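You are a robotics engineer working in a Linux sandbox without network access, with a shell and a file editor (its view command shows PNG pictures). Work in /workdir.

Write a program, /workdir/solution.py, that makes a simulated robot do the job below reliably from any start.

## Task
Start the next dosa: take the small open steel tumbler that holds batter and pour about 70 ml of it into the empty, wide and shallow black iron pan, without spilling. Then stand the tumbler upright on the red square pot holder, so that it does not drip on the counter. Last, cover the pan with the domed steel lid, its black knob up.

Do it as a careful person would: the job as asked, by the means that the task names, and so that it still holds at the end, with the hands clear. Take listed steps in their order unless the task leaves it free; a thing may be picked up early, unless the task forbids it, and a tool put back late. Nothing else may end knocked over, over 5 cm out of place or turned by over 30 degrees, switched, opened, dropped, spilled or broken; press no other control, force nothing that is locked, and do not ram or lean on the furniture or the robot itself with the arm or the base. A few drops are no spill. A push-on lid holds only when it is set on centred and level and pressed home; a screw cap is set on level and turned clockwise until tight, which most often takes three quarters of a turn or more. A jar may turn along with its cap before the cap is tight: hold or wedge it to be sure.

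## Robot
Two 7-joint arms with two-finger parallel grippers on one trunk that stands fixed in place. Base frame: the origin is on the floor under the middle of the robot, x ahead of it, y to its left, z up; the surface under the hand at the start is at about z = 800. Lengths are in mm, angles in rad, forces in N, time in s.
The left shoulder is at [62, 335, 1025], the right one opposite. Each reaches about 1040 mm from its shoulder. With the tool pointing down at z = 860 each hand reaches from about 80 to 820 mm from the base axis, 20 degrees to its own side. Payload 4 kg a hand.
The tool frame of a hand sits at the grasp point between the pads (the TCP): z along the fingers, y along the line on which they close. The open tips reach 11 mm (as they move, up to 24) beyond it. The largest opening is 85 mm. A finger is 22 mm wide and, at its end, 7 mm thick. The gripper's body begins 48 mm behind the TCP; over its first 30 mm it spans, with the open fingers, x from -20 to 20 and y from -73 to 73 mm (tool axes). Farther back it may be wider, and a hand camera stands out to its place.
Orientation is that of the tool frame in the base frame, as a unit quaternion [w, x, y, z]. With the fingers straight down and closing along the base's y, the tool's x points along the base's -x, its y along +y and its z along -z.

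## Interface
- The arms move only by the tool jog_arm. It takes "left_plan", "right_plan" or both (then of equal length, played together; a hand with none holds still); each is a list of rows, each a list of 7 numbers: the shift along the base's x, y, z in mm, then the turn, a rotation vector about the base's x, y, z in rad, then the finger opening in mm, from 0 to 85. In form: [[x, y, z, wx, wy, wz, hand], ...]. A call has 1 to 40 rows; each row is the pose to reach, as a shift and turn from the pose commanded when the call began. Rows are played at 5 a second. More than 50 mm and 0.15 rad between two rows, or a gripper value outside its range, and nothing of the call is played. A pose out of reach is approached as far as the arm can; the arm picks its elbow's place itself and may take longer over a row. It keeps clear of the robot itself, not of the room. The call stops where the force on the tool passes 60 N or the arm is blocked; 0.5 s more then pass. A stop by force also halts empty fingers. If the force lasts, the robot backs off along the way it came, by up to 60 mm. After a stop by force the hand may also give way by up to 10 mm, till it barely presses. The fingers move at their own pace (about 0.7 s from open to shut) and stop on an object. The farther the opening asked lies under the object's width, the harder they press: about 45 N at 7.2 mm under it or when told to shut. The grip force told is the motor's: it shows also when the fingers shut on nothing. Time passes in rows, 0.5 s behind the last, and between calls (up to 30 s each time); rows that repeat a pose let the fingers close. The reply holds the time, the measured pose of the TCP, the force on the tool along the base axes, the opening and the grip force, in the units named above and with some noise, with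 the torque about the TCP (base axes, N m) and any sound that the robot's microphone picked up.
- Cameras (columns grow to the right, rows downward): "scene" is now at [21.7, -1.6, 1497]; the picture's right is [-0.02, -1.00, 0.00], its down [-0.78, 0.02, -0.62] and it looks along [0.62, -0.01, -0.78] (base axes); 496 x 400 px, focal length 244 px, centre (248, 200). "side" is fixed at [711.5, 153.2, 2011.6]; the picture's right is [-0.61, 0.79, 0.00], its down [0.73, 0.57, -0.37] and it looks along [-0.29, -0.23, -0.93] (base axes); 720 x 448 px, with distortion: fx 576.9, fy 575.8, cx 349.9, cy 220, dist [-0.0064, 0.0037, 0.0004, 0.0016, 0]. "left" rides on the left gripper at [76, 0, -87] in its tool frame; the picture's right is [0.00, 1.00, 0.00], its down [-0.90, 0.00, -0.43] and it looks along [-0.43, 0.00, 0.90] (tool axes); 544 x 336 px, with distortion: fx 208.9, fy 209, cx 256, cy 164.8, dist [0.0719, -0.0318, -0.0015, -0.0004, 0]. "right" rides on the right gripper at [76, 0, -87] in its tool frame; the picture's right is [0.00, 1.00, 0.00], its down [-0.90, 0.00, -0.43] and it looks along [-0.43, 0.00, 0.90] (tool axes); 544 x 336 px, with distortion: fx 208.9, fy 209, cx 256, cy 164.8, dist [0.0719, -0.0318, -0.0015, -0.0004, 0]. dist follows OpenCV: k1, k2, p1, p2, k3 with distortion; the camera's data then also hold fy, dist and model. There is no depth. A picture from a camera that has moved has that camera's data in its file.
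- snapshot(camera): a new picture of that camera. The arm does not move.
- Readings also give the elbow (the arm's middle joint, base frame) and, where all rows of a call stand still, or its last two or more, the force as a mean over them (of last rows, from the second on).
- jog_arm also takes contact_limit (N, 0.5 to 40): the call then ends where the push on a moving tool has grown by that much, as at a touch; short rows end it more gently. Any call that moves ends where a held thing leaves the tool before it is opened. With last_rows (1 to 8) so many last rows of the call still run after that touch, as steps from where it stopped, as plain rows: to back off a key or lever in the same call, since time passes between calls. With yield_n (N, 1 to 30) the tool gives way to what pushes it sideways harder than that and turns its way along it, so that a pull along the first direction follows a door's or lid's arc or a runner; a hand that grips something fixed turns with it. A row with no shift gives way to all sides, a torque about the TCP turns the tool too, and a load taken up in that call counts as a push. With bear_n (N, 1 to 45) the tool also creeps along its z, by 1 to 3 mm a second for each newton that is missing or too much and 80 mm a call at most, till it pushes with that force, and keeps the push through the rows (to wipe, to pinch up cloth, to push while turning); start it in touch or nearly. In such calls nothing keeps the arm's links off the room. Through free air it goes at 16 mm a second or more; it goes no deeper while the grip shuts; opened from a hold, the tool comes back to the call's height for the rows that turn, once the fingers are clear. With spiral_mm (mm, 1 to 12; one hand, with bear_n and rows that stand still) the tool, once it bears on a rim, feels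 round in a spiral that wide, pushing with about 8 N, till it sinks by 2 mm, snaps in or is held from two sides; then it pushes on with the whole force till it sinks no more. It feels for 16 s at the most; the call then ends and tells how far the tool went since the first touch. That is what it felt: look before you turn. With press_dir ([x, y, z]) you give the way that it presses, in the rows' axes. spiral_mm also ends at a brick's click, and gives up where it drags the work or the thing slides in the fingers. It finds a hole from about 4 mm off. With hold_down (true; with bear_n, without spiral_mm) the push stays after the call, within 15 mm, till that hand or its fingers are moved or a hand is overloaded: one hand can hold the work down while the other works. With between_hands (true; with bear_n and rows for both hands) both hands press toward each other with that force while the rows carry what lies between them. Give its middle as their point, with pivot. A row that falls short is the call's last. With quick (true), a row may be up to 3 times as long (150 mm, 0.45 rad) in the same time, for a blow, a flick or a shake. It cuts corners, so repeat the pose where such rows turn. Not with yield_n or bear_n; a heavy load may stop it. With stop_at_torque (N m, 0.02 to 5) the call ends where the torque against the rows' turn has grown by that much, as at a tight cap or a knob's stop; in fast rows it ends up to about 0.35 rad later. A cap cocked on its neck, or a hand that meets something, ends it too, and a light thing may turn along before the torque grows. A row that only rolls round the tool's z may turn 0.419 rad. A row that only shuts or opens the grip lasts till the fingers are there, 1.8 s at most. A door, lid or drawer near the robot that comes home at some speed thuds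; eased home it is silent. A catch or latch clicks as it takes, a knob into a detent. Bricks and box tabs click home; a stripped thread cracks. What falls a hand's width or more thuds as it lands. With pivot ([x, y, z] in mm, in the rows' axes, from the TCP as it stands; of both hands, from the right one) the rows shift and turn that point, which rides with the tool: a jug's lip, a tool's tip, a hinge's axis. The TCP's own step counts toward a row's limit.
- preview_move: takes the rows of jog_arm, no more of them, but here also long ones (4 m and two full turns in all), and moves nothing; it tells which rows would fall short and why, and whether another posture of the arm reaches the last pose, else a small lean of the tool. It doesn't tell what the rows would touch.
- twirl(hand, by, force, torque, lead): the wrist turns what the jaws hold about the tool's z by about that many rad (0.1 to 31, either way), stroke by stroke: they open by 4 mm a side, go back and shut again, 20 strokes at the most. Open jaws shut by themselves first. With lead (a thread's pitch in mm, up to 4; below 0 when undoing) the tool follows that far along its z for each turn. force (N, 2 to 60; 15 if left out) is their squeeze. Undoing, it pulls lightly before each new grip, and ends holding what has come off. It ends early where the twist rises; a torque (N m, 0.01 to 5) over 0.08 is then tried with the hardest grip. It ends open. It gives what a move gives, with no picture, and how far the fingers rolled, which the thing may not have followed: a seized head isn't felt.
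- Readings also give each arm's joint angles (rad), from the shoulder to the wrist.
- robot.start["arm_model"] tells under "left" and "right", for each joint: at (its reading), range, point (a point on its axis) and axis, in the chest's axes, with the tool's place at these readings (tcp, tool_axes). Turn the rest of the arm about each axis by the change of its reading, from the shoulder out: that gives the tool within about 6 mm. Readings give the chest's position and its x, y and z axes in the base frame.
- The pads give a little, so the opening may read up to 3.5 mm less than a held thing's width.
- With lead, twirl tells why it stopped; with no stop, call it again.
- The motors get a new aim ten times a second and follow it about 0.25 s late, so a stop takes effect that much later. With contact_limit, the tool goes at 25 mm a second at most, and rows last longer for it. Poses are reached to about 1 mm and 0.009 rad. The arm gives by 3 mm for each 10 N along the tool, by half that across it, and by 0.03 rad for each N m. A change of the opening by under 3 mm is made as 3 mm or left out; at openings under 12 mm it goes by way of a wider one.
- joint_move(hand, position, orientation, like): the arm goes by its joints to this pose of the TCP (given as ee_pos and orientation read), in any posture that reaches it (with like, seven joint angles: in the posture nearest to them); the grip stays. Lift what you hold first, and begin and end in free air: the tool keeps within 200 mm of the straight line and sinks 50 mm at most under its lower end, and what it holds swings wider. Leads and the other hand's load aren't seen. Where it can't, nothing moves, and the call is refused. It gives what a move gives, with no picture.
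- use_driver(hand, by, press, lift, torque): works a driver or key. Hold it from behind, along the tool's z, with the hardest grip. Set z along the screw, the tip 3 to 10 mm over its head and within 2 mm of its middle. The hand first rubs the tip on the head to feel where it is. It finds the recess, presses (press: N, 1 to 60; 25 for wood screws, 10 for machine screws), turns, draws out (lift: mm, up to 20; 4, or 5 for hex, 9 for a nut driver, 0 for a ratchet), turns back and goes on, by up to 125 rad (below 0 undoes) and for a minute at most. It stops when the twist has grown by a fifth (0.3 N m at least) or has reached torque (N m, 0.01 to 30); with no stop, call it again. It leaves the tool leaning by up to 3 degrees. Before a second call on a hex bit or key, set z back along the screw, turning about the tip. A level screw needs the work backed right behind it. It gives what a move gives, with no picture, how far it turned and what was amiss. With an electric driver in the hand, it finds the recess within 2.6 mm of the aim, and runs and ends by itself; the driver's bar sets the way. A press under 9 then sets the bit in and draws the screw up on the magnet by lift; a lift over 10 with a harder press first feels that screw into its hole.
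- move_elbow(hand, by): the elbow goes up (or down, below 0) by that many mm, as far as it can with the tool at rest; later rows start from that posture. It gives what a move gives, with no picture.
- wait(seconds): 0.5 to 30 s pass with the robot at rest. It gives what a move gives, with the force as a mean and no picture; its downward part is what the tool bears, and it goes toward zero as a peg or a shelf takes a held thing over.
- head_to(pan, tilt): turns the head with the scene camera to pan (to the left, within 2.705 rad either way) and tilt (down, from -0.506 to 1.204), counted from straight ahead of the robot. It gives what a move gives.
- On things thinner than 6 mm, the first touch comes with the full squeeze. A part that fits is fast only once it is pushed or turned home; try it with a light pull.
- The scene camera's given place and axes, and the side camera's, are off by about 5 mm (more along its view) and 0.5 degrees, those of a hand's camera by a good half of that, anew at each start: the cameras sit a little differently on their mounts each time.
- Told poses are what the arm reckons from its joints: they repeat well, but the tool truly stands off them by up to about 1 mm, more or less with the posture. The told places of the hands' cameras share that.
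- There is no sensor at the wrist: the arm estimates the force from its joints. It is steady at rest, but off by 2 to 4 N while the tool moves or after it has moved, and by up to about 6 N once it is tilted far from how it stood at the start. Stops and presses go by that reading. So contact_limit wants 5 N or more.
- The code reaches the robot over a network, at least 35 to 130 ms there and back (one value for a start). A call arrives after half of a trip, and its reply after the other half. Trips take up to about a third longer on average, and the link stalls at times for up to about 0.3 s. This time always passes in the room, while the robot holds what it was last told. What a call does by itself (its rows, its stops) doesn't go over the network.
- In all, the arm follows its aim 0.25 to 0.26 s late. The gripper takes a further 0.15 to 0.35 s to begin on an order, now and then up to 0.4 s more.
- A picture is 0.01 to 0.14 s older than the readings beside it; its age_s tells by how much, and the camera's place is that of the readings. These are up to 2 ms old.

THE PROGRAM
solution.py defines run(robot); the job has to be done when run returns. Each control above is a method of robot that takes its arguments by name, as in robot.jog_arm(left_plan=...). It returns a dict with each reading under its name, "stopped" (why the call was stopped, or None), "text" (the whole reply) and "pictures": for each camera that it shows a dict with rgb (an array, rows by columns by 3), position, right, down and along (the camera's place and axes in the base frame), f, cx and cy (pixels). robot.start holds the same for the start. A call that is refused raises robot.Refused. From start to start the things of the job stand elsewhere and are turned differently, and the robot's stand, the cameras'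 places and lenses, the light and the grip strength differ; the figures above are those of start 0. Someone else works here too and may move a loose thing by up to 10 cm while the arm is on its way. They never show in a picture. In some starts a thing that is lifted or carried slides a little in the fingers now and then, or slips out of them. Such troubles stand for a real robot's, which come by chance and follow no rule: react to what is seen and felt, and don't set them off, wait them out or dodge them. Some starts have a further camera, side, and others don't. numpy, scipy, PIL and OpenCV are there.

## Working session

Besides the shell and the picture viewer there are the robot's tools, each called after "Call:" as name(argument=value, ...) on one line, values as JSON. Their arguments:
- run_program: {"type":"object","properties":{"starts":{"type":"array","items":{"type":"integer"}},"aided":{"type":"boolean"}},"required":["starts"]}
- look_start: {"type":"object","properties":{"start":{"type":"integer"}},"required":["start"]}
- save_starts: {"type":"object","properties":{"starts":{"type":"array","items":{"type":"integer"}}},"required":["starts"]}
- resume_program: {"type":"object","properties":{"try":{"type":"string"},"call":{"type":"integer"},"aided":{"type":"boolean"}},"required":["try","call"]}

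Start 0 reads:
time_s: 0.0
left_ee_pos: [359.4, 110.7, 1208.5]
left_orientation: [0.0, 0.0, 1.0, 0.0]
left_contact_force: [0.0, 0.0, 0.0]
left_ft_torque: [0.0, 0.0, 0.0]
left_finger_gap: 85.1
left_grip_force: 0.1
left_joint angles: [0.424, 0.171, -0.267, 1.155, 0.045, 1.822, 2.468]
left_elbow: [126.1, 306.0, 1440.0]
right_ee_pos: [324.7, -190.1, 1240.4]
right_orientation: [0.0, 0.0, 1.0, 0.0]
right_contact_force: [0.0, 0.0, 0.0]
right_ft_torque: [0.0, 0.0, 0.0]
right_finger_gap: 85.1
right_grip_force: 0.1
right_joint angles: [0.527, 0.005, 0.045, 1.227, 0.0, 1.909, 2.66]
right_elbow: [65.1, -333.2, 1445.9]
chest position: [0.1, -0.1, 1024.8]
chest axes: [[1.0, -0.0002, 0.0], [0.0002, 1.0, 0.0], [0.0, 0.0, 1.0]]
head pan, tilt: [-0.021, 0.901]
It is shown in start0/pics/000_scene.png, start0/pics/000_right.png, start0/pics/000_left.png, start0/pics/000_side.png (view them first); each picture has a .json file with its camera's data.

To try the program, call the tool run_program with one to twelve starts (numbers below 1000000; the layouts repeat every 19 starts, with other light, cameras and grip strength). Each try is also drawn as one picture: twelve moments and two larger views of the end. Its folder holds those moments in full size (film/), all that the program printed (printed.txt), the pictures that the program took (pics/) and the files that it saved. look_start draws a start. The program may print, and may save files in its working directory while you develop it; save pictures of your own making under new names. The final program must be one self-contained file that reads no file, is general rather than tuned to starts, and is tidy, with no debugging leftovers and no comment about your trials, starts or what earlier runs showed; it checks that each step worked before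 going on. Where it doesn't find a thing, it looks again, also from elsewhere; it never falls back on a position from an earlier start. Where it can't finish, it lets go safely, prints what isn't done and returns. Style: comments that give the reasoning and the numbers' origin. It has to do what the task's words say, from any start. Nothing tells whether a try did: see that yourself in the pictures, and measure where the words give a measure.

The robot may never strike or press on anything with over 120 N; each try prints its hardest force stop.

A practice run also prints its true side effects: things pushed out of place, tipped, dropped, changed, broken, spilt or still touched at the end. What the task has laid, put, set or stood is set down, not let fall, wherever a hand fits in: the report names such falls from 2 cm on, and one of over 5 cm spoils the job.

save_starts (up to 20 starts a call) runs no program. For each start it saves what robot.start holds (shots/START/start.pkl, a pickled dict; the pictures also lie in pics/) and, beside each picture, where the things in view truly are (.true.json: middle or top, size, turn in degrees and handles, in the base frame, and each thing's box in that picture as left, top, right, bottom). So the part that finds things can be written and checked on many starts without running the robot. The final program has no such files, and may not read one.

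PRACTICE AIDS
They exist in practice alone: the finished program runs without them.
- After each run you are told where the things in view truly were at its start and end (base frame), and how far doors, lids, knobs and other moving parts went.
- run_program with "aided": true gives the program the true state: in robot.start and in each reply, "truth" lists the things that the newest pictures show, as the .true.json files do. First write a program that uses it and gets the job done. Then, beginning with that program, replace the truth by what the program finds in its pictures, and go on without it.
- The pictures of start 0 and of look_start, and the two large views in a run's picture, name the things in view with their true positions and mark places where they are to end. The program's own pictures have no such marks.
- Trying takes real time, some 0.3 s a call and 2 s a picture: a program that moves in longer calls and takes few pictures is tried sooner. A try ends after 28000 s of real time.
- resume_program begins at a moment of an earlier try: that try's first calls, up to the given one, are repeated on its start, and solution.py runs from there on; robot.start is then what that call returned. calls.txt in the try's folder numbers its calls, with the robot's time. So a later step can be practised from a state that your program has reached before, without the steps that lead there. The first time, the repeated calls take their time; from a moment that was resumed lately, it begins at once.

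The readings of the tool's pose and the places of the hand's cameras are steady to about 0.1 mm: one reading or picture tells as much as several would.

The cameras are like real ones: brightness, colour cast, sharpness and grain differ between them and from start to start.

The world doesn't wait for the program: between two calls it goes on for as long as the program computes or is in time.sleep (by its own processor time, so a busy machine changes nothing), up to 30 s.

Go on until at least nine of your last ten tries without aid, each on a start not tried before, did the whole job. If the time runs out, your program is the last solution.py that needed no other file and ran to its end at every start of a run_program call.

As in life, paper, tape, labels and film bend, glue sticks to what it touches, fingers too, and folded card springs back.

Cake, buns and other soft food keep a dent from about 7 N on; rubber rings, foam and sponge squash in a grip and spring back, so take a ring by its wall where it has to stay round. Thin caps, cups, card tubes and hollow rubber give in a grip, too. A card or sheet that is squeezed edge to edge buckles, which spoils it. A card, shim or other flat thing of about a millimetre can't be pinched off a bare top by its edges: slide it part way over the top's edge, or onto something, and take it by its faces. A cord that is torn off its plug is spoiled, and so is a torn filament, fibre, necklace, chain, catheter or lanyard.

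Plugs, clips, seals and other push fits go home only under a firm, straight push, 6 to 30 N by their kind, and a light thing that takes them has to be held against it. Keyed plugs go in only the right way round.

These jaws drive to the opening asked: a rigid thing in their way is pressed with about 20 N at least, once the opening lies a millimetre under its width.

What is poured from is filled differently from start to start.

```bash
cd /workdir; ls -laR . | head -50; cat start0/pics/*.json; nproc; free -g; python3 -c "import cv2, scipy, numpy; print(cv2.__version__, scipy.__version__, numpy.__version__)"; pip list 2>/dev/null
```

```text
.:
total 16
drwxr-xr-x  4 agent agent 4096 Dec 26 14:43 .
drwxr-xr-x 22 root  root  4096 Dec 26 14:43 ..
drwxr-xr-x  2 agent agent 4096 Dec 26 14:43 pics
drwxr-xr-x  3 agent agent 4096 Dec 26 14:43 start0

./pics:
total 8
drwxr-xr-x 2 agent agent 4096 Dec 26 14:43 .
drwxr-xr-x 4 agent agent 4096 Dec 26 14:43 ..

./start0:
total 12
drwxr-xr-x 3 agent agent 4096 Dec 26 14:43 .
drwxr-xr-x 4 agent agent 4096 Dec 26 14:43 ..
drwxr-xr-x 2 agent agent 4096 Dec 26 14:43 pics

./start0/pics:
total 1348
drwxr-xr-x 2 agent agent   4096 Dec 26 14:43 .
drwxr-xr-x 3 agent agent   4096 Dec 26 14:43 ..
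-rw-r--r-- 1 agent agent    274 Jan  1  1970 000_left.json
-rw-r--r-- 1 agent agent 265112 Jan  1  1970 000_left.png
-rw-r--r-- 1 agent agent    269 Jan  1  1970 000_right.json
-rw-r--r-- 1 agent agent 243526 Jan  1  1970 000_right.png
-rw-r--r-- 1 agent agent    195 Jan  1  1970 000_scene.json
-rw-r--r-- 1 agent agent 359737 Jan  1  1970 000_scene.png
-rw-r--r-- 1 agent agent    272 Jan  1  1970 000_side.json
-rw-r--r-- 1 agent agent 479335 Jan  1  1970 000_side.png
{"position": [282.9, 111.9, 1294.8], "right": [0.0003, 1.0, -0.0018], "down": [0.9031, 0.0005, 0.4295], "along": [0.4295, -0.0017, -0.9031], "f": 208.9, "cx": 256.0, "cy": 164.8, "fy": 209.0, "dist": [0.0719, -0.0318, -0.0015, -0.0004, 0], "model": "radial", "age_s": 0.038}{"position": [248.2, -189.5, 1328.2], "right": [0.0, 1.0, -0.0011], "down": [0.903, 0.0005, 0.4297], "along": [0.4297, -0.001, -0.903], "f": 208.9, "cx": 256.0, "cy": 164.8, "fy": 209.0, "dist": [0.0719, -0.0318, -0.0015, -0.0004, 0], "model": "radial", "age_s": 0.045}{"position": [21.7, -1.6, 1497.0], "right": [-0.0212, -0.9998, 0.0], "down": [-0.7833, 0.0166, -0.6215], "along": [0.6213, -0.0131, -0.7834], "f": 244.4, "cx": 248.0, "cy": 200.0, "age_s": 0.023}{"position": [711.5, 153.2, 2011.6], "right": [-0.6148, 0.7887, 0.0], "down": [0.7324, 0.571, -0.371], "along": [-0.2926, -0.2281, -0.9286], "f": 576.9, "cx": 349.9, "cy": 220.0, "fy": 575.8, "dist": [-0.0064, 0.0037, 0.0004, 0.0016, 0], "model": "radial", "age_s": 0.048}2
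               total        used        free      shared  buff/cache   available
Mem:               3           0           3           0           0           3
Swap:              0           0           0
4.12.0 1.16.1 2.3.5
```

View /workdir/start0/pics/000_scene.png

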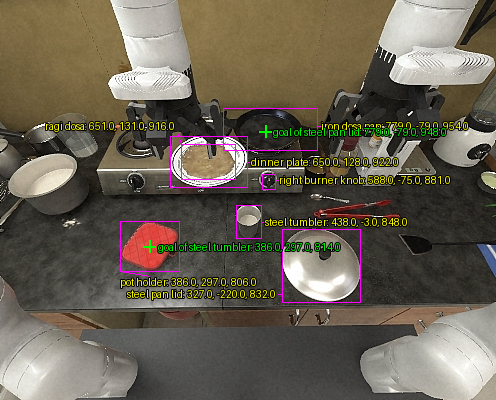

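View /workdir/start0/pics/000_side.png

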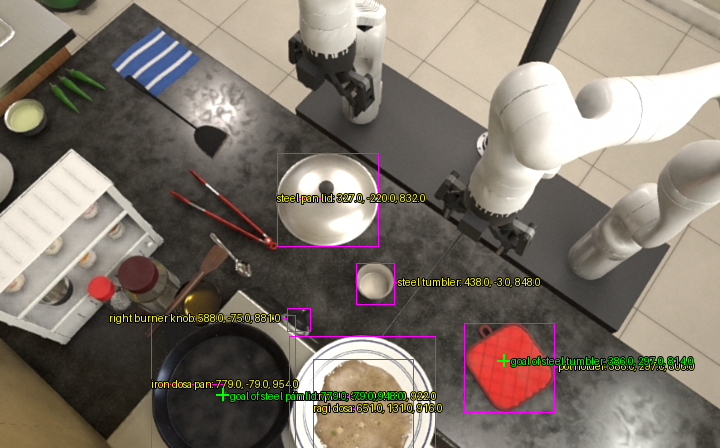

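View /workdir/start0/pics/000_left.png

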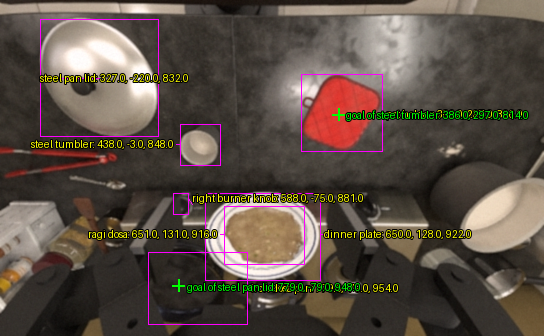

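View /workdir/start0/pics/000_right.png

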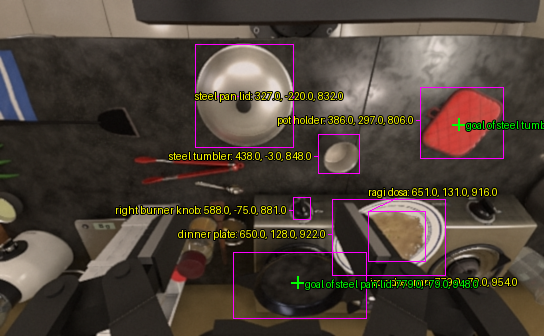

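Call:
save_starts(starts=[0,1,2,3,4,5,6,7,8,9,10,11,12,13,14,15,16,17,18])

```text
shots/0: start.pkl, pics/000_scene.true.json, pics/000_right.true.json, pics/000_left.true.json, pics/000_side.true.json
shots/1: start.pkl, pics/000_scene.true.json, pics/000_right.true.json, pics/000_left.true.json, pics/000_side.true.json
shots/2: start.pkl, pics/000_scene.true.json, pics/000_right.true.json, pics/000_left.true.json, pics/000_side.true.json
shots/3: start.pkl, pics/000_scene.true.json, pics/000_right.true.json, pics/000_left.true.json, pics/000_side.true.json
shots/4: start.pkl, pics/000_scene.true.json, pics/000_right.true.json, pics/000_left.true.json, pics/000_side.true.json
shots/5: start.pkl, pics/000_scene.true.json, pics/000_right.true.json, pics/000_left.true.json, pics/000_side.true.json
shots/6: start.pkl, pics/000_scene.true.json, pics/000_right.true.json, pics/000_left.true.json, pics/000_side.true.json
shots/7: start.pkl, pics/000_scene.true.json, pics/000_right.true.json, pics/000_left.true.json, pics/000_side.true.json
shots/8: start.pkl, pics/000_scene.true.json, pics/000_right.true.json, pics/000_left.true.json, pics/000_side.true.json
shots/9: start.pkl, pics/000_scene.true.json, pics/000_right.true.json, pics/000_left.true.json, pics/000_side.true.json
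shots/10: start.pkl, pics/000_scene.true.json, pics/000_right.true.json, pics/000_left.true.json, pics/000_side.true.json
shots/11: start.pkl, pics/000_scene.true.json, pics/000_right.true.json, pics/000_left.true.json, pics/000_side.true.json
shots/12: start.pkl, pics/000_scene.true.json, pics/000_right.true.json, pics/000_left.true.json, pics/000_side.true.json
shots/13: start.pkl, pics/000_scene.true.json, pics/000_right.true.json, pics/000_left.true.json, pics/000_side.true.json
shots/14: start.pkl, pics/000_scene.true.json, pics/000_right.true.json, pics/000_left.true.json, pics/000_side.true.json
shots/15: start.pkl, pics/000_scene.true.json, pics/000_right.true.json, pics/000_left.true.json, pics/000_side.true.json
shots/16: start.pkl, pics/000_scene.true.json, pics/000_right.true.json, pics/000_left.true.json, pics/000_side.true.json
shots/17: start.pkl, pics/000_scene.true.json, pics/000_right.true.json, pics/000_left.true.json, pics/000_side.true.json
shots/18: start.pkl, pics/000_scene.true.json, pics/000_right.true.json, pics/000_left.true.json, pics/000_side.true.json
```

```bash
cd /workdir; ls shots/0 shots/0/pics; cat shots/0/pics/000_scene.true.json; echo; python3 -c "
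import pickle
d=pickle.load(open('shots/0/start.pkl','rb'))
for k,v in d.items():
    if k=='pictures':
        for c,p in v.items(): print(c,{a:(b if a!='rgb' else b.shape) for a,b in p.items()})
    else: print(k,':',v)
"
```

```text
shots/0:
pics
start.pkl

shots/0/pics:
000_left.json
000_left.png
000_left.true.json
000_right.json
000_right.png
000_right.true.json
000_scene.json
000_scene.png
000_scene.true.json
000_side.json
000_side.png
000_side.true.json
{"time_s": 0.0, "things": [{"name": "steel tumbler", "centre": [438.0, -3.0, 848.0], "size": [75.0, 73.0, 96.0], "yaw": 107.0, "tilt": 0, "foot_top_z": [800.0, 896.0], "box": [236, 205, 261, 238]}, {"name": "iron dosa pan", "centre": [779.0, -79.0, 954.0], "size": [351.0, 251.0, 26.0], "yaw": -101.0, "tilt": 0, "foot_top_z": [941.0, 967.0], "box": [223, 108, 317, 150]}, {"name": "pot holder", "centre": [386.0, 297.0, 806.0], "size": [142.0, 161.0, 12.0], "yaw": 159.0, "tilt": 0, "foot_top_z": [800.0, 812.0], "box": [120, 221, 179, 271]}, {"name": "steel pan lid", "centre": [327.0, -220.0, 832.0], "size": [232.0, 232.0, 64.0], "yaw": 88.0, "tilt": 0, "foot_top_z": [800.0, 864.0], "box": [282, 229, 360, 302]}, {"name": "dinner plate", "centre": [650.0, 128.0, 922.0], "size": [260.0, 260.0, 24.0], "yaw": -90.0, "tilt": 0, "foot_top_z": [910.0, 934.0], "box": [170, 136, 247, 187]}, {"name": "ragi dosa", "centre": [651.0, 131.0, 916.0], "corners": [[732.0, 78.0, 914.0], [721.0, 202.0, 925.0], [581.0, 195.0, 916.0], [591.0, 55.0, 912.0]], "top_z": 925.0, "own_corners": [[620.0, 221.0, 917.0], [557.0, 120.0, 911.0], [661.0, 37.0, 914.0], [745.0, 132.0, 916.0]], "lies_open": 1.0, "box": [181, 144, 235, 179]}, {"name": "right burner knob", "centre": [588.0, -75.0, 881.0], "handles": [[576.0, -75.0, 886.0]], "moves": "turns",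 "axis": [-0.91, 0.0, 0.42], "pivot": [599.0, -75.0, 876.0], "now": 0.0, "shut_open": [0.0, 170.0], "box": [262, 174, 275, 189]}]}
stopped : None
text : time_s: 0.0
left_ee_pos: [359.4, 110.7, 1208.5]
left_orientation: [0.0, 0.0, 1.0, 0.0]
left_contact_force: [0.0, 0.0, 0.0]
left_ft_torque: [0.0, 0.0, 0.0]
left_finger_gap: 85.1
left_grip_force: 0.1
left_joint angles: [0.424, 0.171, -0.267, 1.155, 0.045, 1.822, 2.468]
left_elbow: [126.1, 306.0, 1440.0]
right_ee_pos: [324.7, -190.1, 1240.4]
right_orientation: [0.0, 0.0, 1.0, 0.0]
right_contact_force: [0.0, 0.0, 0.0]
right_ft_torque: [0.0, 0.0, 0.0]
right_finger_gap: 85.1
right_grip_force: 0.1
right_joint angles: [0.527, 0.005, 0.045, 1.227, 0.0, 1.909, 2.66]
right_elbow: [65.1, -333.2, 1445.9]
chest position: [0.1, -0.1, 1024.8]
chest axes: [[1.0, -0.0002, 0.0], [0.0002, 1.0, 0.0], [0.0, 0.0, 1.0]]
head pan, tilt: [-0.021, 0.901]
time_s : 0.0
left_ee_pos : [359.4, 110.7, 1208.5]
left_orientation : [0.0, 0.0, 1.0, 0.0]
left_contact_force : [0.0, 0.0, 0.0]
left_ft_torque : [0.0, 0.0, 0.0]
left_finger_gap : 85.1
left_grip_force : 0.1
left_joint angles : [0.424, 0.171, -0.267, 1.155, 0.045, 1.822, 2.468]
left_elbow : [126.1, 306.0, 1440.0]
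right_ee_pos : [324.7, -190.1, 1240.4]
right_orientation : [0.0, 0.0, 1.0, 0.0]
right_contact_force : [0.0, 0.0, 0.0]
right_ft_torque : [0.0, 0.0, 0.0]
right_finger_gap : 85.1
right_grip_force : 0.1
right_joint angles : [0.527, 0.005, 0.045, 1.227, 0.0, 1.909, 2.66]
right_elbow : [65.1, -333.2, 1445.9]
chest position : [0.1, -0.1, 1024.8]
chest axes : [[1.0, -0.0002, 0.0], [0.0002, 1.0, 0.0], [0.0, 0.0, 1.0]]
head pan, tilt : [-0.021, 0.901]
scene {'position': array([  21.7,   -1.6, 1497. ]), 'right': array([-0.0212, -0.9998,  0.    ]), 'down': array([-0.7833,  0.0166, -0.6215]), 'along': array([ 0.6213, -0.0131, -0.7834]), 'f': 244.4, 'cx': 248.0, 'cy': 200.0, 'age_s': 0.023, 'rgb': (400, 496, 3)}
right {'position': array([ 248.2, -189.5, 1328.2]), 'right': array([ 0.    ,  1.    , -0.0011]), 'down': array([9.030e-01, 5.000e-04, 4.297e-01]), 'along': array([ 0.4297, -0.001 , -0.903 ]), 'f': 208.9, 'cx': 256.0, 'cy': 164.8, 'fy': 209.0, 'dist': array([ 0.0719, -0.0318, -0.0015, -0.0004,  0.    ]), 'model': 'radial', 'age_s': 0.045, 'rgb': (336, 544, 3)}
left {'position': array([ 282.9,  111.9, 1294.8]), 'right': array([ 3.0e-04,  1.0e+00, -1.8e-03]), 'down': array([9.031e-01, 5.000e-04, 4.295e-01]), 'along': array([ 0.4295, -0.0017, -0.9031]), 'f': 208.9, 'cx': 256.0, 'cy': 164.8, 'fy': 209.0, 'dist': array([ 0.0719, -0.0318, -0.0015, -0.0004,  0.    ]), 'model': 'radial', 'age_s': 0.038, 'rgb': (336, 544, 3)}
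side {'position': array([ 711.5,  153.2, 2011.6]), 'right': array([-0.6148,  0.7887,  0.    ]), 'down': array([ 0.7324,  0.571 , -0.371 ]), 'along': array([-0.2926, -0.2281, -0.9286]), 'f': 576.9, 'cx': 349.9, 'cy': 220.0, 'fy': 575.8, 'dist': array([-0.0064,  0.0037,  0.0004,  0.0016,  0.    ]), 'model': 'radial', 'age_s': 0.048, 'rgb': (448, 720, 3)}
arm_model : {'left': {'at': [0.42342, 0.17034, -0.26651, 1.15523, 0.04608, 1.8216, 2.4672], 'range': [[-3.05433, 3.05433], [-2.19911, 2.19911], [-3.05433, 3.05433], [0.03491, 2.53073], [-3.05433, 3.05433], [-2.04204, 2.04204], [-3.05433, 3.05433]], 'point': [[60.0, 330.0, -128.4], [62.2, 334.9, 0.0], [97.3, 326.1, 207.3], [125.8, 306.5, 415.0], [279.4, 175.4, 467.0], [359.4, 111.2, 493.3], [359.3, 111.0, 325.8]], 'axis': [[0.0, 0.0, -1.0], [0.4109, 0.9117, 0.0], [0.1545, -0.0696, 0.9855], [0.633, 0.7729, -0.0446], [0.7564, -0.6052, 0.2483], [0.6247, 0.7808, 0.0], [0.0001, -0.0001, -1.0]], 'slides': [False, False, False, False, False, False, False], 'tcp': [359.3, 111.0, 183.8], 'tool_axes': [[-1.0, 0.0005, -0.0001], [0.0005, 1.0, -0.0001], [0.0001, -0.0001, -1.0]]}, 'right': {'at': [0.52657, 0.00559, 0.04538, 1.22662, -0.0007, 1.90904, 2.65988], 'range': [[-3.05433, 3.05433], [-2.19911, 2.19911], [-3.05433, 3.05433], [0.03491, 2.53073], [-3.05433, 3.05433], [-2.04204, 2.04204], [-3.05433, 3.05433]], 'point': [[60.0, -330.0, -128.4], [62.7, -334.6, 0.0], [66.9, -339.6, 210.4], [65.0, -333.3, 420.8], [236.3, -236.6, 490.0], [324.8, -190.2, 525.1], [324.7, -190.0, 357.7]], 'axis': [[0.0, 0.0, 1.0], [-0.5026, 0.8645, 0.0], [-0.0049, -0.0028, -1.0], [-0.4629, 0.8864, -0.0003], [-0.8361, -0.4367, -0.3321], [-0.4631, 0.8863, 0.0004], [-0.0001, -0.0005, 1.0]], 'slides': [False, False, False, False, False, False, False], 'tcp': [324.8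, -189.9, 215.6], 'tool_axes': [[-1.0, 0.0002, -0.0001], [0.0002, 1.0, 0.0005], [0.0001, 0.0005, -1.0]]}}
```

```bash
cd /workdir; cat > survey.py <<'E'
import pickle, json, glob, sys, numpy as np, cv2
starts=[int(a) for a in sys.argv[1:]] or range(19)
for s in starts:
    d=pickle.load(open(f'shots/{s}/start.pkl','rb'))
    th={}
    for f in glob.glob(f'shots/{s}/pics/*.true.json'):
        for t in json.load(open(f))['things']: th[t['name']]=t
    print('==',s,list(d['pictures']), d['left_ee_pos'], d['right_ee_pos'], d['head pan, tilt'], d['chest position'], d['pictures']['scene']['position'], d['pictures']['scene']['f'], d['pictures']['left']['f'])
    for n in sorted(th):
        t=th[n]
        if n=='ragi dosa': continue
        print('   ',n,t['centre'],t.get('size'),t.get('yaw'),t.get('foot_top_z'),t.get('handles',''))
E
python3 survey.py
```

```text
== 0 ['scene', 'right', 'left', 'side'] [359.4, 110.7, 1208.5] [324.7, -190.1, 1240.4] [-0.021, 0.901] [0.1, -0.1, 1024.8] [  21.7   -1.6 1497. ] 244.4 208.9
    dinner plate [650.0, 128.0, 922.0] [260.0, 260.0, 24.0] -90.0 [910.0, 934.0] 
    iron dosa pan [779.0, -79.0, 954.0] [351.0, 251.0, 26.0] -101.0 [941.0, 967.0] 
    pot holder [386.0, 297.0, 806.0] [142.0, 161.0, 12.0] 159.0 [800.0, 812.0] 
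    right burner knob [588.0, -75.0, 881.0] None None None [[576.0, -75.0, 886.0]]
    steel pan lid [327.0, -220.0, 832.0] [232.0, 232.0, 64.0] 88.0 [800.0, 864.0] 
    steel tumbler [438.0, -3.0, 848.0] [75.0, 73.0, 96.0] 107.0 [800.0, 896.0] 
== 1 ['scene', 'right', 'left', 'side'] [388.8, 245.2, 1173.8] [369.0, -74.4, 1174.4] [0.091, 0.88] [0.0, 0.0, 1024.9] [  22.6    7.1 1498.7] 236.8 208.9
    dinner plate [650.0, 178.0, 922.0] [260.0, 260.0, 24.0] -90.0 [910.0, 934.0] 
    iron dosa pan [779.0, -29.0, 954.0] [351.0, 251.0, 26.0] -101.0 [941.0, 967.0] 
    left burner knob [588.0, 433.0, 881.0] None None None [[576.0, 433.0, 886.0]]
    oil spoon [565.0, -250.0, 807.0] [140.0, 29.0, 14.0] 82.0 [800.0, 814.0] [[562.0, -269.0, 807.0]]
    pot holder [458.0, 341.0, 806.0] [142.0, 161.0, 12.0] -47.0 [800.0, 812.0] 
    right burner knob [588.0, -25.0, 881.0] None None None [[576.0, -25.0, 886.0]]
    steel pan lid [322.0, -83.0, 832.0] [232.0, 232.0, 64.0] 92.0 [800.0, 864.0] 
    steel tumbler [378.0, 98.0, 848.0] [75.0, 73.0, 96.0] 4.0 [800.0, 896.0] 
== 2 ['scene', 'right', 'left', 'side'] [362.3, 101.8, 1173.9] [392.0, -241.2, 1173.9] [-0.124, 0.946] [-0.1, -0.2, 1025.0] [  18.4   -9.2 1493.5] 199.7 208.9
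    dinner plate [649.0, 78.0, 922.0] [260.0, 260.0, 24.0] -90.0 [910.0, 934.0] 
    iron dosa pan [779.0, -129.0, 954.0] [351.0, 251.0, 26.0] -101.0 [941.0, 967.0] 
    left burner knob [588.0, 333.0, 881.0] None None None [[576.0, 333.0, 886.0]]
    lid [722.0, -413.0, 940.0] [70.0, 70.0, 25.0] -72.0 [927.0, 952.0] 
    oil spoon [565.0, -350.0, 807.0] [140.0, 29.0, 14.0] 82.0 [800.0, 814.0] [[562.0, -369.0, 807.0]]
    paprika jar [690.0, -545.0, 1045.0] [40.0, 40.0, 80.0] 180.0 [1005.0, 1085.0] 
    pot holder [351.0, 310.0, 806.0] [142.0, 161.0, 12.0] 30.0 [800.0, 812.0] 
    right burner knob [588.0, -124.0, 881.0] None None None [[576.0, -124.0, 886.0]]
    steel pan lid [291.0, -309.0, 832.0] [232.0, 232.0, 64.0] -90.0 [800.0, 864.0] 
    steel tumbler [323.0, -60.0, 848.0] [75.0, 73.0, 96.0] -1.0 [800.0, 896.0] 
    tongs [515.0, -425.0, 815.0] [269.0, 45.0, 30.0] -87.0 [800.0, 830.0] [[499.0, -394.0, 815.0]]
    wooden spatula [687.0, -344.0, 869.0] [227.0, 39.0, 15.0] -178.0 [862.0, 876.0] 
== 3 ['scene', 'right', 'left', 'side'] [348.8, 141.7, 1173.9] [353.6, -130.2, 1173.4] [0.033, 0.881] [0.1, 0.1, 1024.9] [  22.8    2.6 1498.6] 229.0 208.9
    dinner plate [700.0, 128.0, 922.0] [260.0, 260.0, 24.0] -90.0 [910.0, 934.0] 
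    iron dosa pan [829.0, -79.0, 954.0] [351.0, 251.0, 26.0] -101.0 [941.0, 967.0] 
    middle burner knob [638.0, 157.0, 881.0] None None None [[626.0, 157.0, 886.0]]
    pot holder [455.0, 282.0, 806.0] [142.0, 161.0, 12.0] -40.0 [800.0, 812.0] 
    right burner knob [638.0, -75.0, 881.0] None None None [[626.0, -75.0, 886.0]]
    steel pan lid [400.0, -253.0, 832.0] [232.0, 232.0, 64.0] 1.0 [800.0, 864.0] 
    steel tumbler [486.0, 77.0, 848.0] [75.0, 73.0, 96.0] 151.0 [800.0, 896.0] 
== 4 ['scene', 'right', 'left', 'side'] [346.1, 146.3, 1173.8] [342.1, -156.4, 1173.6] [0.086, 0.963] [0.0, -0.1, 1024.7] [  17.6    6.3 1492.2] 208.0 208.9
    dinner plate [649.0, 128.0, 922.0] [260.0, 260.0, 24.0] -90.0 [910.0, 934.0] 
    iron dosa pan [779.0, -79.0, 954.0] [351.0, 251.0, 26.0] -101.0 [941.0, 967.0] 
    left burner knob [588.0, 383.0, 881.0] None None None [[576.0, 383.0, 886.0]]
    oil spoon [565.0, -300.0, 807.0] [140.0, 29.0, 14.0] 82.0 [800.0, 814.0] [[562.0, -319.0, 807.0]]
    pot holder [399.0, 425.0, 806.0] [142.0, 161.0, 12.0] -121.0 [800.0, 812.0] 
    right burner knob [588.0, -74.0, 881.0] None None None [[576.0, -74.0, 886.0]]
    steel pan lid [349.0, -290.0, 832.0] [232.0, 232.0, 64.0] 179.0 [800.0, 864.0] 
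    steel tumbler [416.0, -30.0, 848.0] [75.0, 73.0, 96.0] -70.0 [800.0, 896.0] 
== 5 ['scene', 'right', 'left', 'side'] [321.4, 195.1, 1226.6] [366.3, -86.4, 1173.8] [0.173, 0.995] [-0.2, -0.1, 1024.6] [  14.8   12.4 1489.9] 201.6 208.9
    iron dosa pan [829.0, -29.0, 954.0] [351.0, 251.0, 26.0] -101.0 [941.0, 967.0] 
    pot holder [396.0, 472.0, 806.0] [142.0, 161.0, 12.0] -82.0 [800.0, 812.0] 
    right burner knob [638.0, -25.0, 881.0] None None None [[626.0, -25.0, 886.0]]
    steel pan lid [344.0, -69.0, 832.0] [232.0, 232.0, 64.0] 175.0 [800.0, 864.0] 
    steel tumbler [454.0, 161.0, 848.0] [75.0, 73.0, 96.0] 112.0 [800.0, 896.0] 
== 6 ['scene', 'right', 'left', 'side'] [357.1, 117.8, 1173.7] [392.1, -240.4, 1173.9] [-0.04, 0.869] [0.1, -0.2, 1024.7] [  23.4   -3.2 1499.5] 215.5 208.9
    dinner plate [699.0, 128.0, 922.0] [260.0, 260.0, 24.0] -90.0 [910.0, 934.0] 
    iron dosa pan [829.0, -79.0, 954.0] [351.0, 251.0, 26.0] -101.0 [941.0, 967.0] 
    middle burner knob [638.0, 157.0, 881.0] None None None [[626.0, 157.0, 886.0]]
    oil spoon [615.0, -300.0, 807.0] [140.0, 29.0, 14.0] 82.0 [800.0, 814.0] [[612.0, -319.0, 807.0]]
    pot holder [329.0, 291.0, 806.0] [142.0, 161.0, 12.0] 2.0 [800.0, 812.0] 
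    right burner knob [638.0, -74.0, 881.0] None None None [[626.0, -74.0, 886.0]]
    steel pan lid [348.0, -304.0, 832.0] [232.0, 232.0, 64.0] -8.0 [800.0, 864.0] 
    steel tumbler [354.0, -15.0, 848.0] [75.0, 73.0, 96.0] -4.0 [800.0, 896.0] 
    tongs [565.0, -375.0, 815.0] [269.0, 45.0, 30.0] -87.0 [800.0, 830.0] [[549.0, -344.0, 815.0]]
== 7 ['scene', 'right', 'left', 'side'] [350.5, 135.7, 1173.7] [349.7, -138.5, 1173.9] [-0.162, 0.855] [-0.0, -0.1, 1024.8] [  23.2  -13.  1500.6] 240.0 208.9
    dinner plate [650.0, 78.0, 922.0] [260.0, 260.0, 24.0] -90.0 [910.0, 934.0] 
    iron dosa pan [779.0, -129.0, 954.0] [351.0, 251.0, 26.0] -101.0 [941.0, 967.0] 
    left burner knob [588.0, 333.0, 881.0] None None None [[576.0, 333.0, 886.0]]
    pot holder [426.0, 302.0, 806.0] [142.0, 161.0, 12.0] -88.0 [800.0, 812.0] 
    right burner knob [588.0, -125.0, 881.0] None None None [[576.0, -125.0, 886.0]]
    steel pan lid [335.0, -320.0, 832.0] [232.0, 232.0, 64.0] -95.0 [800.0, 864.0] 
    steel tumbler [333.0, 92.0, 848.0] [75.0, 73.0, 96.0] -2.0 [800.0, 896.0] 
== 8 ['scene', 'right', 'left', 'side'] [357.6, 117.6, 1214.0] [337.8, -164.8, 1174.1] [-0.105, 0.915] [-0.1, -0.2, 1024.8] [  20.5   -8.1 1495.9] 243.6 208.9
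    iron dosa pan [829.0, -129.0, 954.0] [351.0, 251.0, 26.0] -101.0 [941.0, 967.0] 
    pot holder [463.0, 373.0, 806.0] [142.0, 161.0, 12.0] 141.0 [800.0, 812.0] 
    right burner knob [638.0, -124.0, 881.0] None None None [[626.0, -124.0, 886.0]]
    steel pan lid [364.0, -360.0, 832.0] [232.0, 232.0, 64.0] 159.0 [800.0, 864.0] 
    steel tumbler [380.0, 20.0, 848.0] [75.0, 73.0, 96.0] -139.0 [800.0, 896.0] 
== 9 ['scene', 'right', 'left', 'side'] [359.8, 111.8, 1173.7] [389.9, -244.4, 1174.5] [-0.033, 0.878] [-0.1, 0.0, 1024.8] [  23.    -2.5 1498.8] 203.3 208.9
    dinner plate [699.0, 128.0, 922.0] [260.0, 260.0, 24.0] -90.0 [910.0, 934.0] 
    iron dosa pan [829.0, -79.0, 954.0] [351.0, 251.0, 26.0] -101.0 [941.0, 967.0] 
    middle burner knob [638.0, 157.0, 881.0] None None None [[626.0, 157.0, 886.0]]
    oil spoon [615.0, -300.0, 807.0] [140.0, 29.0, 14.0] 82.0 [800.0, 814.0] [[612.0, -319.0, 807.0]]
    pot holder [352.0, 203.0, 806.0] [142.0, 161.0, 12.0] 175.0 [800.0, 812.0] 
    right burner knob [638.0, -74.0, 881.0] None None None [[626.0, -74.0, 886.0]]
    steel pan lid [356.0, -272.0, 832.0] [232.0, 232.0, 64.0] -175.0 [800.0, 864.0] 
    steel tumbler [346.0, -61.0, 848.0] [75.0, 73.0, 96.0] 20.0 [800.0, 896.0] 
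    tongs [565.0, -375.0, 815.0] [269.0, 45.0, 30.0] -87.0 [800.0, 830.0] [[549.0, -344.0, 815.0]]
== 10 ['scene', 'right', 'left', 'side'] [346.3, 149.2, 1174.0] [362.9, -98.7, 1202.9] [0.141, 0.911] [-0.2, 0.2, 1024.8] [  20.3   11.  1496.2] 233.6 208.9
    dinner plate [650.0, 128.0, 922.0] [260.0, 260.0, 24.0] -90.0 [910.0, 934.0] 
    iron dosa pan [779.0, -79.0, 954.0] [351.0, 251.0, 26.0] -101.0 [941.0, 967.0] 
    left burner knob [588.0, 383.0, 881.0] None None None [[576.0, 383.0, 886.0]]
    pot holder [316.0, 372.0, 806.0] [142.0, 161.0, 12.0] -5.0 [800.0, 812.0] 
    right burner knob [588.0, -75.0, 881.0] None None None [[576.0, -75.0, 886.0]]
    steel pan lid [336.0, -154.0, 832.0] [232.0, 232.0, 64.0] -82.0 [800.0, 864.0] 
    steel tumbler [236.0, 47.0, 848.0] [75.0, 73.0, 96.0] -164.0 [800.0, 896.0] 
== 11 ['scene', 'right', 'left', 'side'] [400.7, 225.0, 1173.4] [337.3, -167.1, 1214.0] [0.113, 0.92] [-0.0, -0.1, 1024.8] [  20.     8.7 1495.5] 187.9 208.9
    dinner plate [649.0, 128.0, 922.0] [260.0, 260.0, 24.0] -90.0 [910.0, 934.0] 
    iron dosa pan [779.0, -79.0, 954.0] [351.0, 251.0, 26.0] -101.0 [941.0, 967.0] 
    left burner knob [588.0, 383.0, 881.0] None None None [[576.0, 383.0, 886.0]]
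    pot holder [432.0, 445.0, 806.0] [142.0, 161.0, 12.0] 150.0 [800.0, 812.0] 
    right burner knob [588.0, -74.0, 881.0] None None None [[576.0, -74.0, 886.0]]
    steel pan lid [342.0, -221.0, 832.0] [232.0, 232.0, 64.0] -92.0 [800.0, 864.0] 
    steel tumbler [299.0, 33.0, 848.0] [75.0, 73.0, 96.0] -141.0 [800.0, 896.0] 
== 12 ['scene', 'right', 'left', 'side'] [337.5, 166.1, 1173.5] [360.3, -107.3, 1217.0] [0.229, 0.892] [0.0, -0.0, 1024.9] [  20.2   17.8 1497.7] 230.2 208.9
    dinner plate [650.0, 178.0, 922.0] [260.0, 260.0, 24.0] -90.0 [910.0, 934.0] 
    iron dosa pan [779.0, -29.0, 954.0] [351.0, 251.0, 26.0] -101.0 [941.0, 967.0] 
    pot holder [346.0, 288.0, 806.0] [142.0, 161.0, 12.0] -18.0 [800.0, 812.0] 
    right burner knob [588.0, -25.0, 881.0] None None None [[576.0, -25.0, 886.0]]
    steel pan lid [346.0, -107.0, 832.0] [232.0, 232.0, 64.0] 178.0 [800.0, 864.0] 
    steel tumbler [284.0, 94.0, 848.0] [75.0, 73.0, 96.0] -159.0 [800.0, 896.0] 
== 13 ['scene', 'right', 'left', 'side'] [347.3, 144.5, 1209.3] [360.5, -107.6, 1174.2] [-0.009, 0.86] [0.1, 0.0, 1024.7] [ 2.4000e+01 -8.0000e-01  1.5003e+03] 185.9 208.9
    dinner plate [650.0, 128.0, 922.0] [260.0, 260.0, 24.0] -90.0 [910.0, 934.0] 
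    iron dosa pan [779.0, -79.0, 954.0] [351.0, 251.0, 26.0] -101.0 [941.0, 967.0] 
    pot holder [361.0, 373.0, 806.0] [142.0, 161.0, 12.0] -4.0 [800.0, 812.0] 
    right burner knob [588.0, -75.0, 881.0] None None None [[576.0, -75.0, 886.0]]
    steel pan lid [321.0, -197.0, 832.0] [232.0, 232.0, 64.0] 16.0 [800.0, 864.0] 
    steel tumbler [280.0, 201.0, 848.0] [75.0, 73.0, 96.0] -127.0 [800.0, 896.0] 
== 14 ['scene', 'right', 'left', 'side'] [349.8, 138.5, 1173.7] [347.8, -144.8, 1173.9] [0.19, 0.998] [0.0, -0.2, 1024.8] [  14.4   13.6 1489.8] 196.4 208.9
    dinner plate [650.0, 128.0, 922.0] [260.0, 260.0, 24.0] -90.0 [910.0, 934.0] 
    iron dosa pan [779.0, -79.0, 954.0] [351.0, 251.0, 26.0] -101.0 [941.0, 967.0] 
    oil spoon [565.0, -300.0, 807.0] [140.0, 29.0, 14.0] 82.0 [800.0, 814.0] [[562.0, -319.0, 807.0]]
    pot holder [449.0, 251.0, 806.0] [142.0, 161.0, 12.0] -96.0 [800.0, 812.0] 
    right burner knob [588.0, -75.0, 881.0] None None None [[576.0, -75.0, 886.0]]
    steel pan lid [319.0, -98.0, 832.0] [232.0, 232.0, 64.0] -84.0 [800.0, 864.0] 
    steel tumbler [255.0, 182.0, 848.0] [75.0, 73.0, 96.0] -107.0 [800.0, 896.0] 
== 15 ['scene', 'right', 'left', 'side'] [344.4, 151.5, 1174.0] [347.8, -143.3, 1174.0] [0.066, 0.953] [0.0, 0.1, 1024.8] [  18.4    5.  1493. ] 251.2 208.9
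    dinner plate [650.0, 128.0, 922.0] [260.0, 260.0, 24.0] -90.0 [910.0, 934.0] 
    iron dosa pan [779.0, -79.0, 954.0] [351.0, 251.0, 26.0] -101.0 [941.0, 967.0] 
    left burner knob [588.0, 383.0, 881.0] None None None [[576.0, 383.0, 886.0]]
    oil spoon [565.0, -300.0, 807.0] [140.0, 29.0, 14.0] 82.0 [800.0, 814.0] [[562.0, -319.0, 807.0]]
    pot holder [447.0, 381.0, 806.0] [142.0, 161.0, 12.0] 85.0 [800.0, 812.0] 
    right burner knob [588.0, -75.0, 881.0] None None None [[576.0, -75.0, 886.0]]
    steel pan lid [307.0, -167.0, 832.0] [232.0, 232.0, 64.0] 70.0 [800.0, 864.0] 
    steel tumbler [350.0, 107.0, 848.0] [75.0, 73.0, 96.0] 154.0 [800.0, 896.0] 
== 16 ['scene', 'right', 'left', 'side'] [344.8, 150.4, 1173.9] [333.4, -174.4, 1239.5] [-0.138, 0.908] [-0.0, 0.4, 1024.8] [  20.6  -10.6 1496.5] 195.5 208.9
    dinner plate [650.0, 128.0, 922.0] [260.0, 260.0, 24.0] -90.0 [910.0, 934.0] 
    iron dosa pan [779.0, -79.0, 954.0] [351.0, 251.0, 26.0] -101.0 [941.0, 967.0] 
    left burner knob [588.0, 383.0, 881.0] None None None [[576.0, 383.0, 886.0]]
    pot holder [453.0, 326.0, 806.0] [142.0, 161.0, 12.0] -40.0 [800.0, 812.0] 
    right burner knob [588.0, -75.0, 881.0] None None None [[576.0, -75.0, 886.0]]
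    steel pan lid [299.0, -358.0, 832.0] [232.0, 232.0, 64.0] -93.0 [800.0, 864.0] 
    steel tumbler [288.0, -7.0, 848.0] [75.0, 73.0, 96.0] -43.0 [800.0, 896.0] 
== 17 ['scene', 'right', 'left', 'side'] [389.0, 244.5, 1173.9] [357.6, -116.5, 1174.1] [0.178, 0.972] [0.1, -0.1, 1024.8] [  16.2   13.  1491.6] 252.8 208.9
    dinner plate [649.0, 128.0, 922.0] [260.0, 260.0, 24.0] -90.0 [910.0, 934.0] 
    iron dosa pan [779.0, -79.0, 954.0] [351.0, 251.0, 26.0] -101.0 [941.0, 967.0] 
    left burner knob [588.0, 383.0, 881.0] None None None [[576.0, 383.0, 886.0]]
    pot holder [398.0, 359.0, 806.0] [142.0, 161.0, 12.0] -61.0 [800.0, 812.0] 
    right burner knob [588.0, -74.0, 881.0] None None None [[576.0, -74.0, 886.0]]
    steel pan lid [399.0, -74.0, 832.0] [232.0, 232.0, 64.0] -83.0 [800.0, 864.0] 
    steel tumbler [237.0, 169.0, 848.0] [75.0, 73.0, 96.0] 51.0 [800.0, 896.0] 
== 18 ['scene', 'right', 'left', 'side'] [350.7, 135.5, 1173.6] [360.1, -109.5, 1174.0] [0.019, 0.946] [-0.0, -0.1, 1024.9] [1.9000e+01 1.4000e+00 1.4936e+03] 216.1 208.9
    dinner plate [650.0, 178.0, 922.0] [260.0, 260.0, 24.0] -90.0 [910.0, 934.0] 
    iron dosa pan [779.0, -29.0, 954.0] [351.0, 251.0, 26.0] -101.0 [941.0, 967.0] 
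    oil spoon [565.0, -250.0, 807.0] [140.0, 29.0, 14.0] 82.0 [800.0, 814.0] [[562.0, -269.0, 807.0]]
    pot holder [294.0, 296.0, 806.0] [142.0, 161.0, 12.0] 10.0 [800.0, 812.0] 
    right burner knob [588.0, -25.0, 881.0] None None None [[576.0, -25.0, 886.0]]
    steel pan lid [296.0, -257.0, 832.0] [232.0, 232.0, 64.0] -8.0 [800.0, 864.0] 
    steel tumbler [381.0, 135.0, 848.0] [75.0, 73.0, 96.0] 179.0 [800.0, 896.0] 
    tongs [515.0, -325.0, 815.0] [269.0, 45.0, 30.0] -87.0 [800.0, 830.0] [[499.0, -294.0, 815.0]]
```

```bash
cd /workdir; mkdir -p viz; cat > mont.py <<'E'
import pickle, sys, numpy as np, cv2
cam=sys.argv[1]; out=sys.argv[2]; cols=int(sys.argv[3]); starts=[int(a) for a in sys.argv[4:]]
ims=[]
for s in starts:
    d=pickle.load(open(f'shots/{s}/start.pkl','rb'))
    if cam not in d['pictures']: continue
    im=d['pictures'][cam]['rgb'][:,:,::-1].copy()
    cv2.putText(im,str(s),(5,20),0,0.7,(0,255,255),2)
    ims.append(im)
h=max(i.shape[0] for i in ims); w=max(i.shape[1] for i in ims)
rows=(len(ims)+cols-1)//cols
M=np.zeros((rows*h,cols*w,3),np.uint8)
for k,i in enumerate(ims): M[k//cols*h:k//cols*h+i.shape[0],k%cols*w:k%cols*w+i.shape[1]]=i
cv2.imwrite(out,M)
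E
python3 mont.py scene viz/m1.png 3 0 1 2 3 4 5 6 7 8; python3 mont.py scene viz/m2.png 3 9 10 11 12 13 14 15 16 17 18
```

```text
(no output)
```

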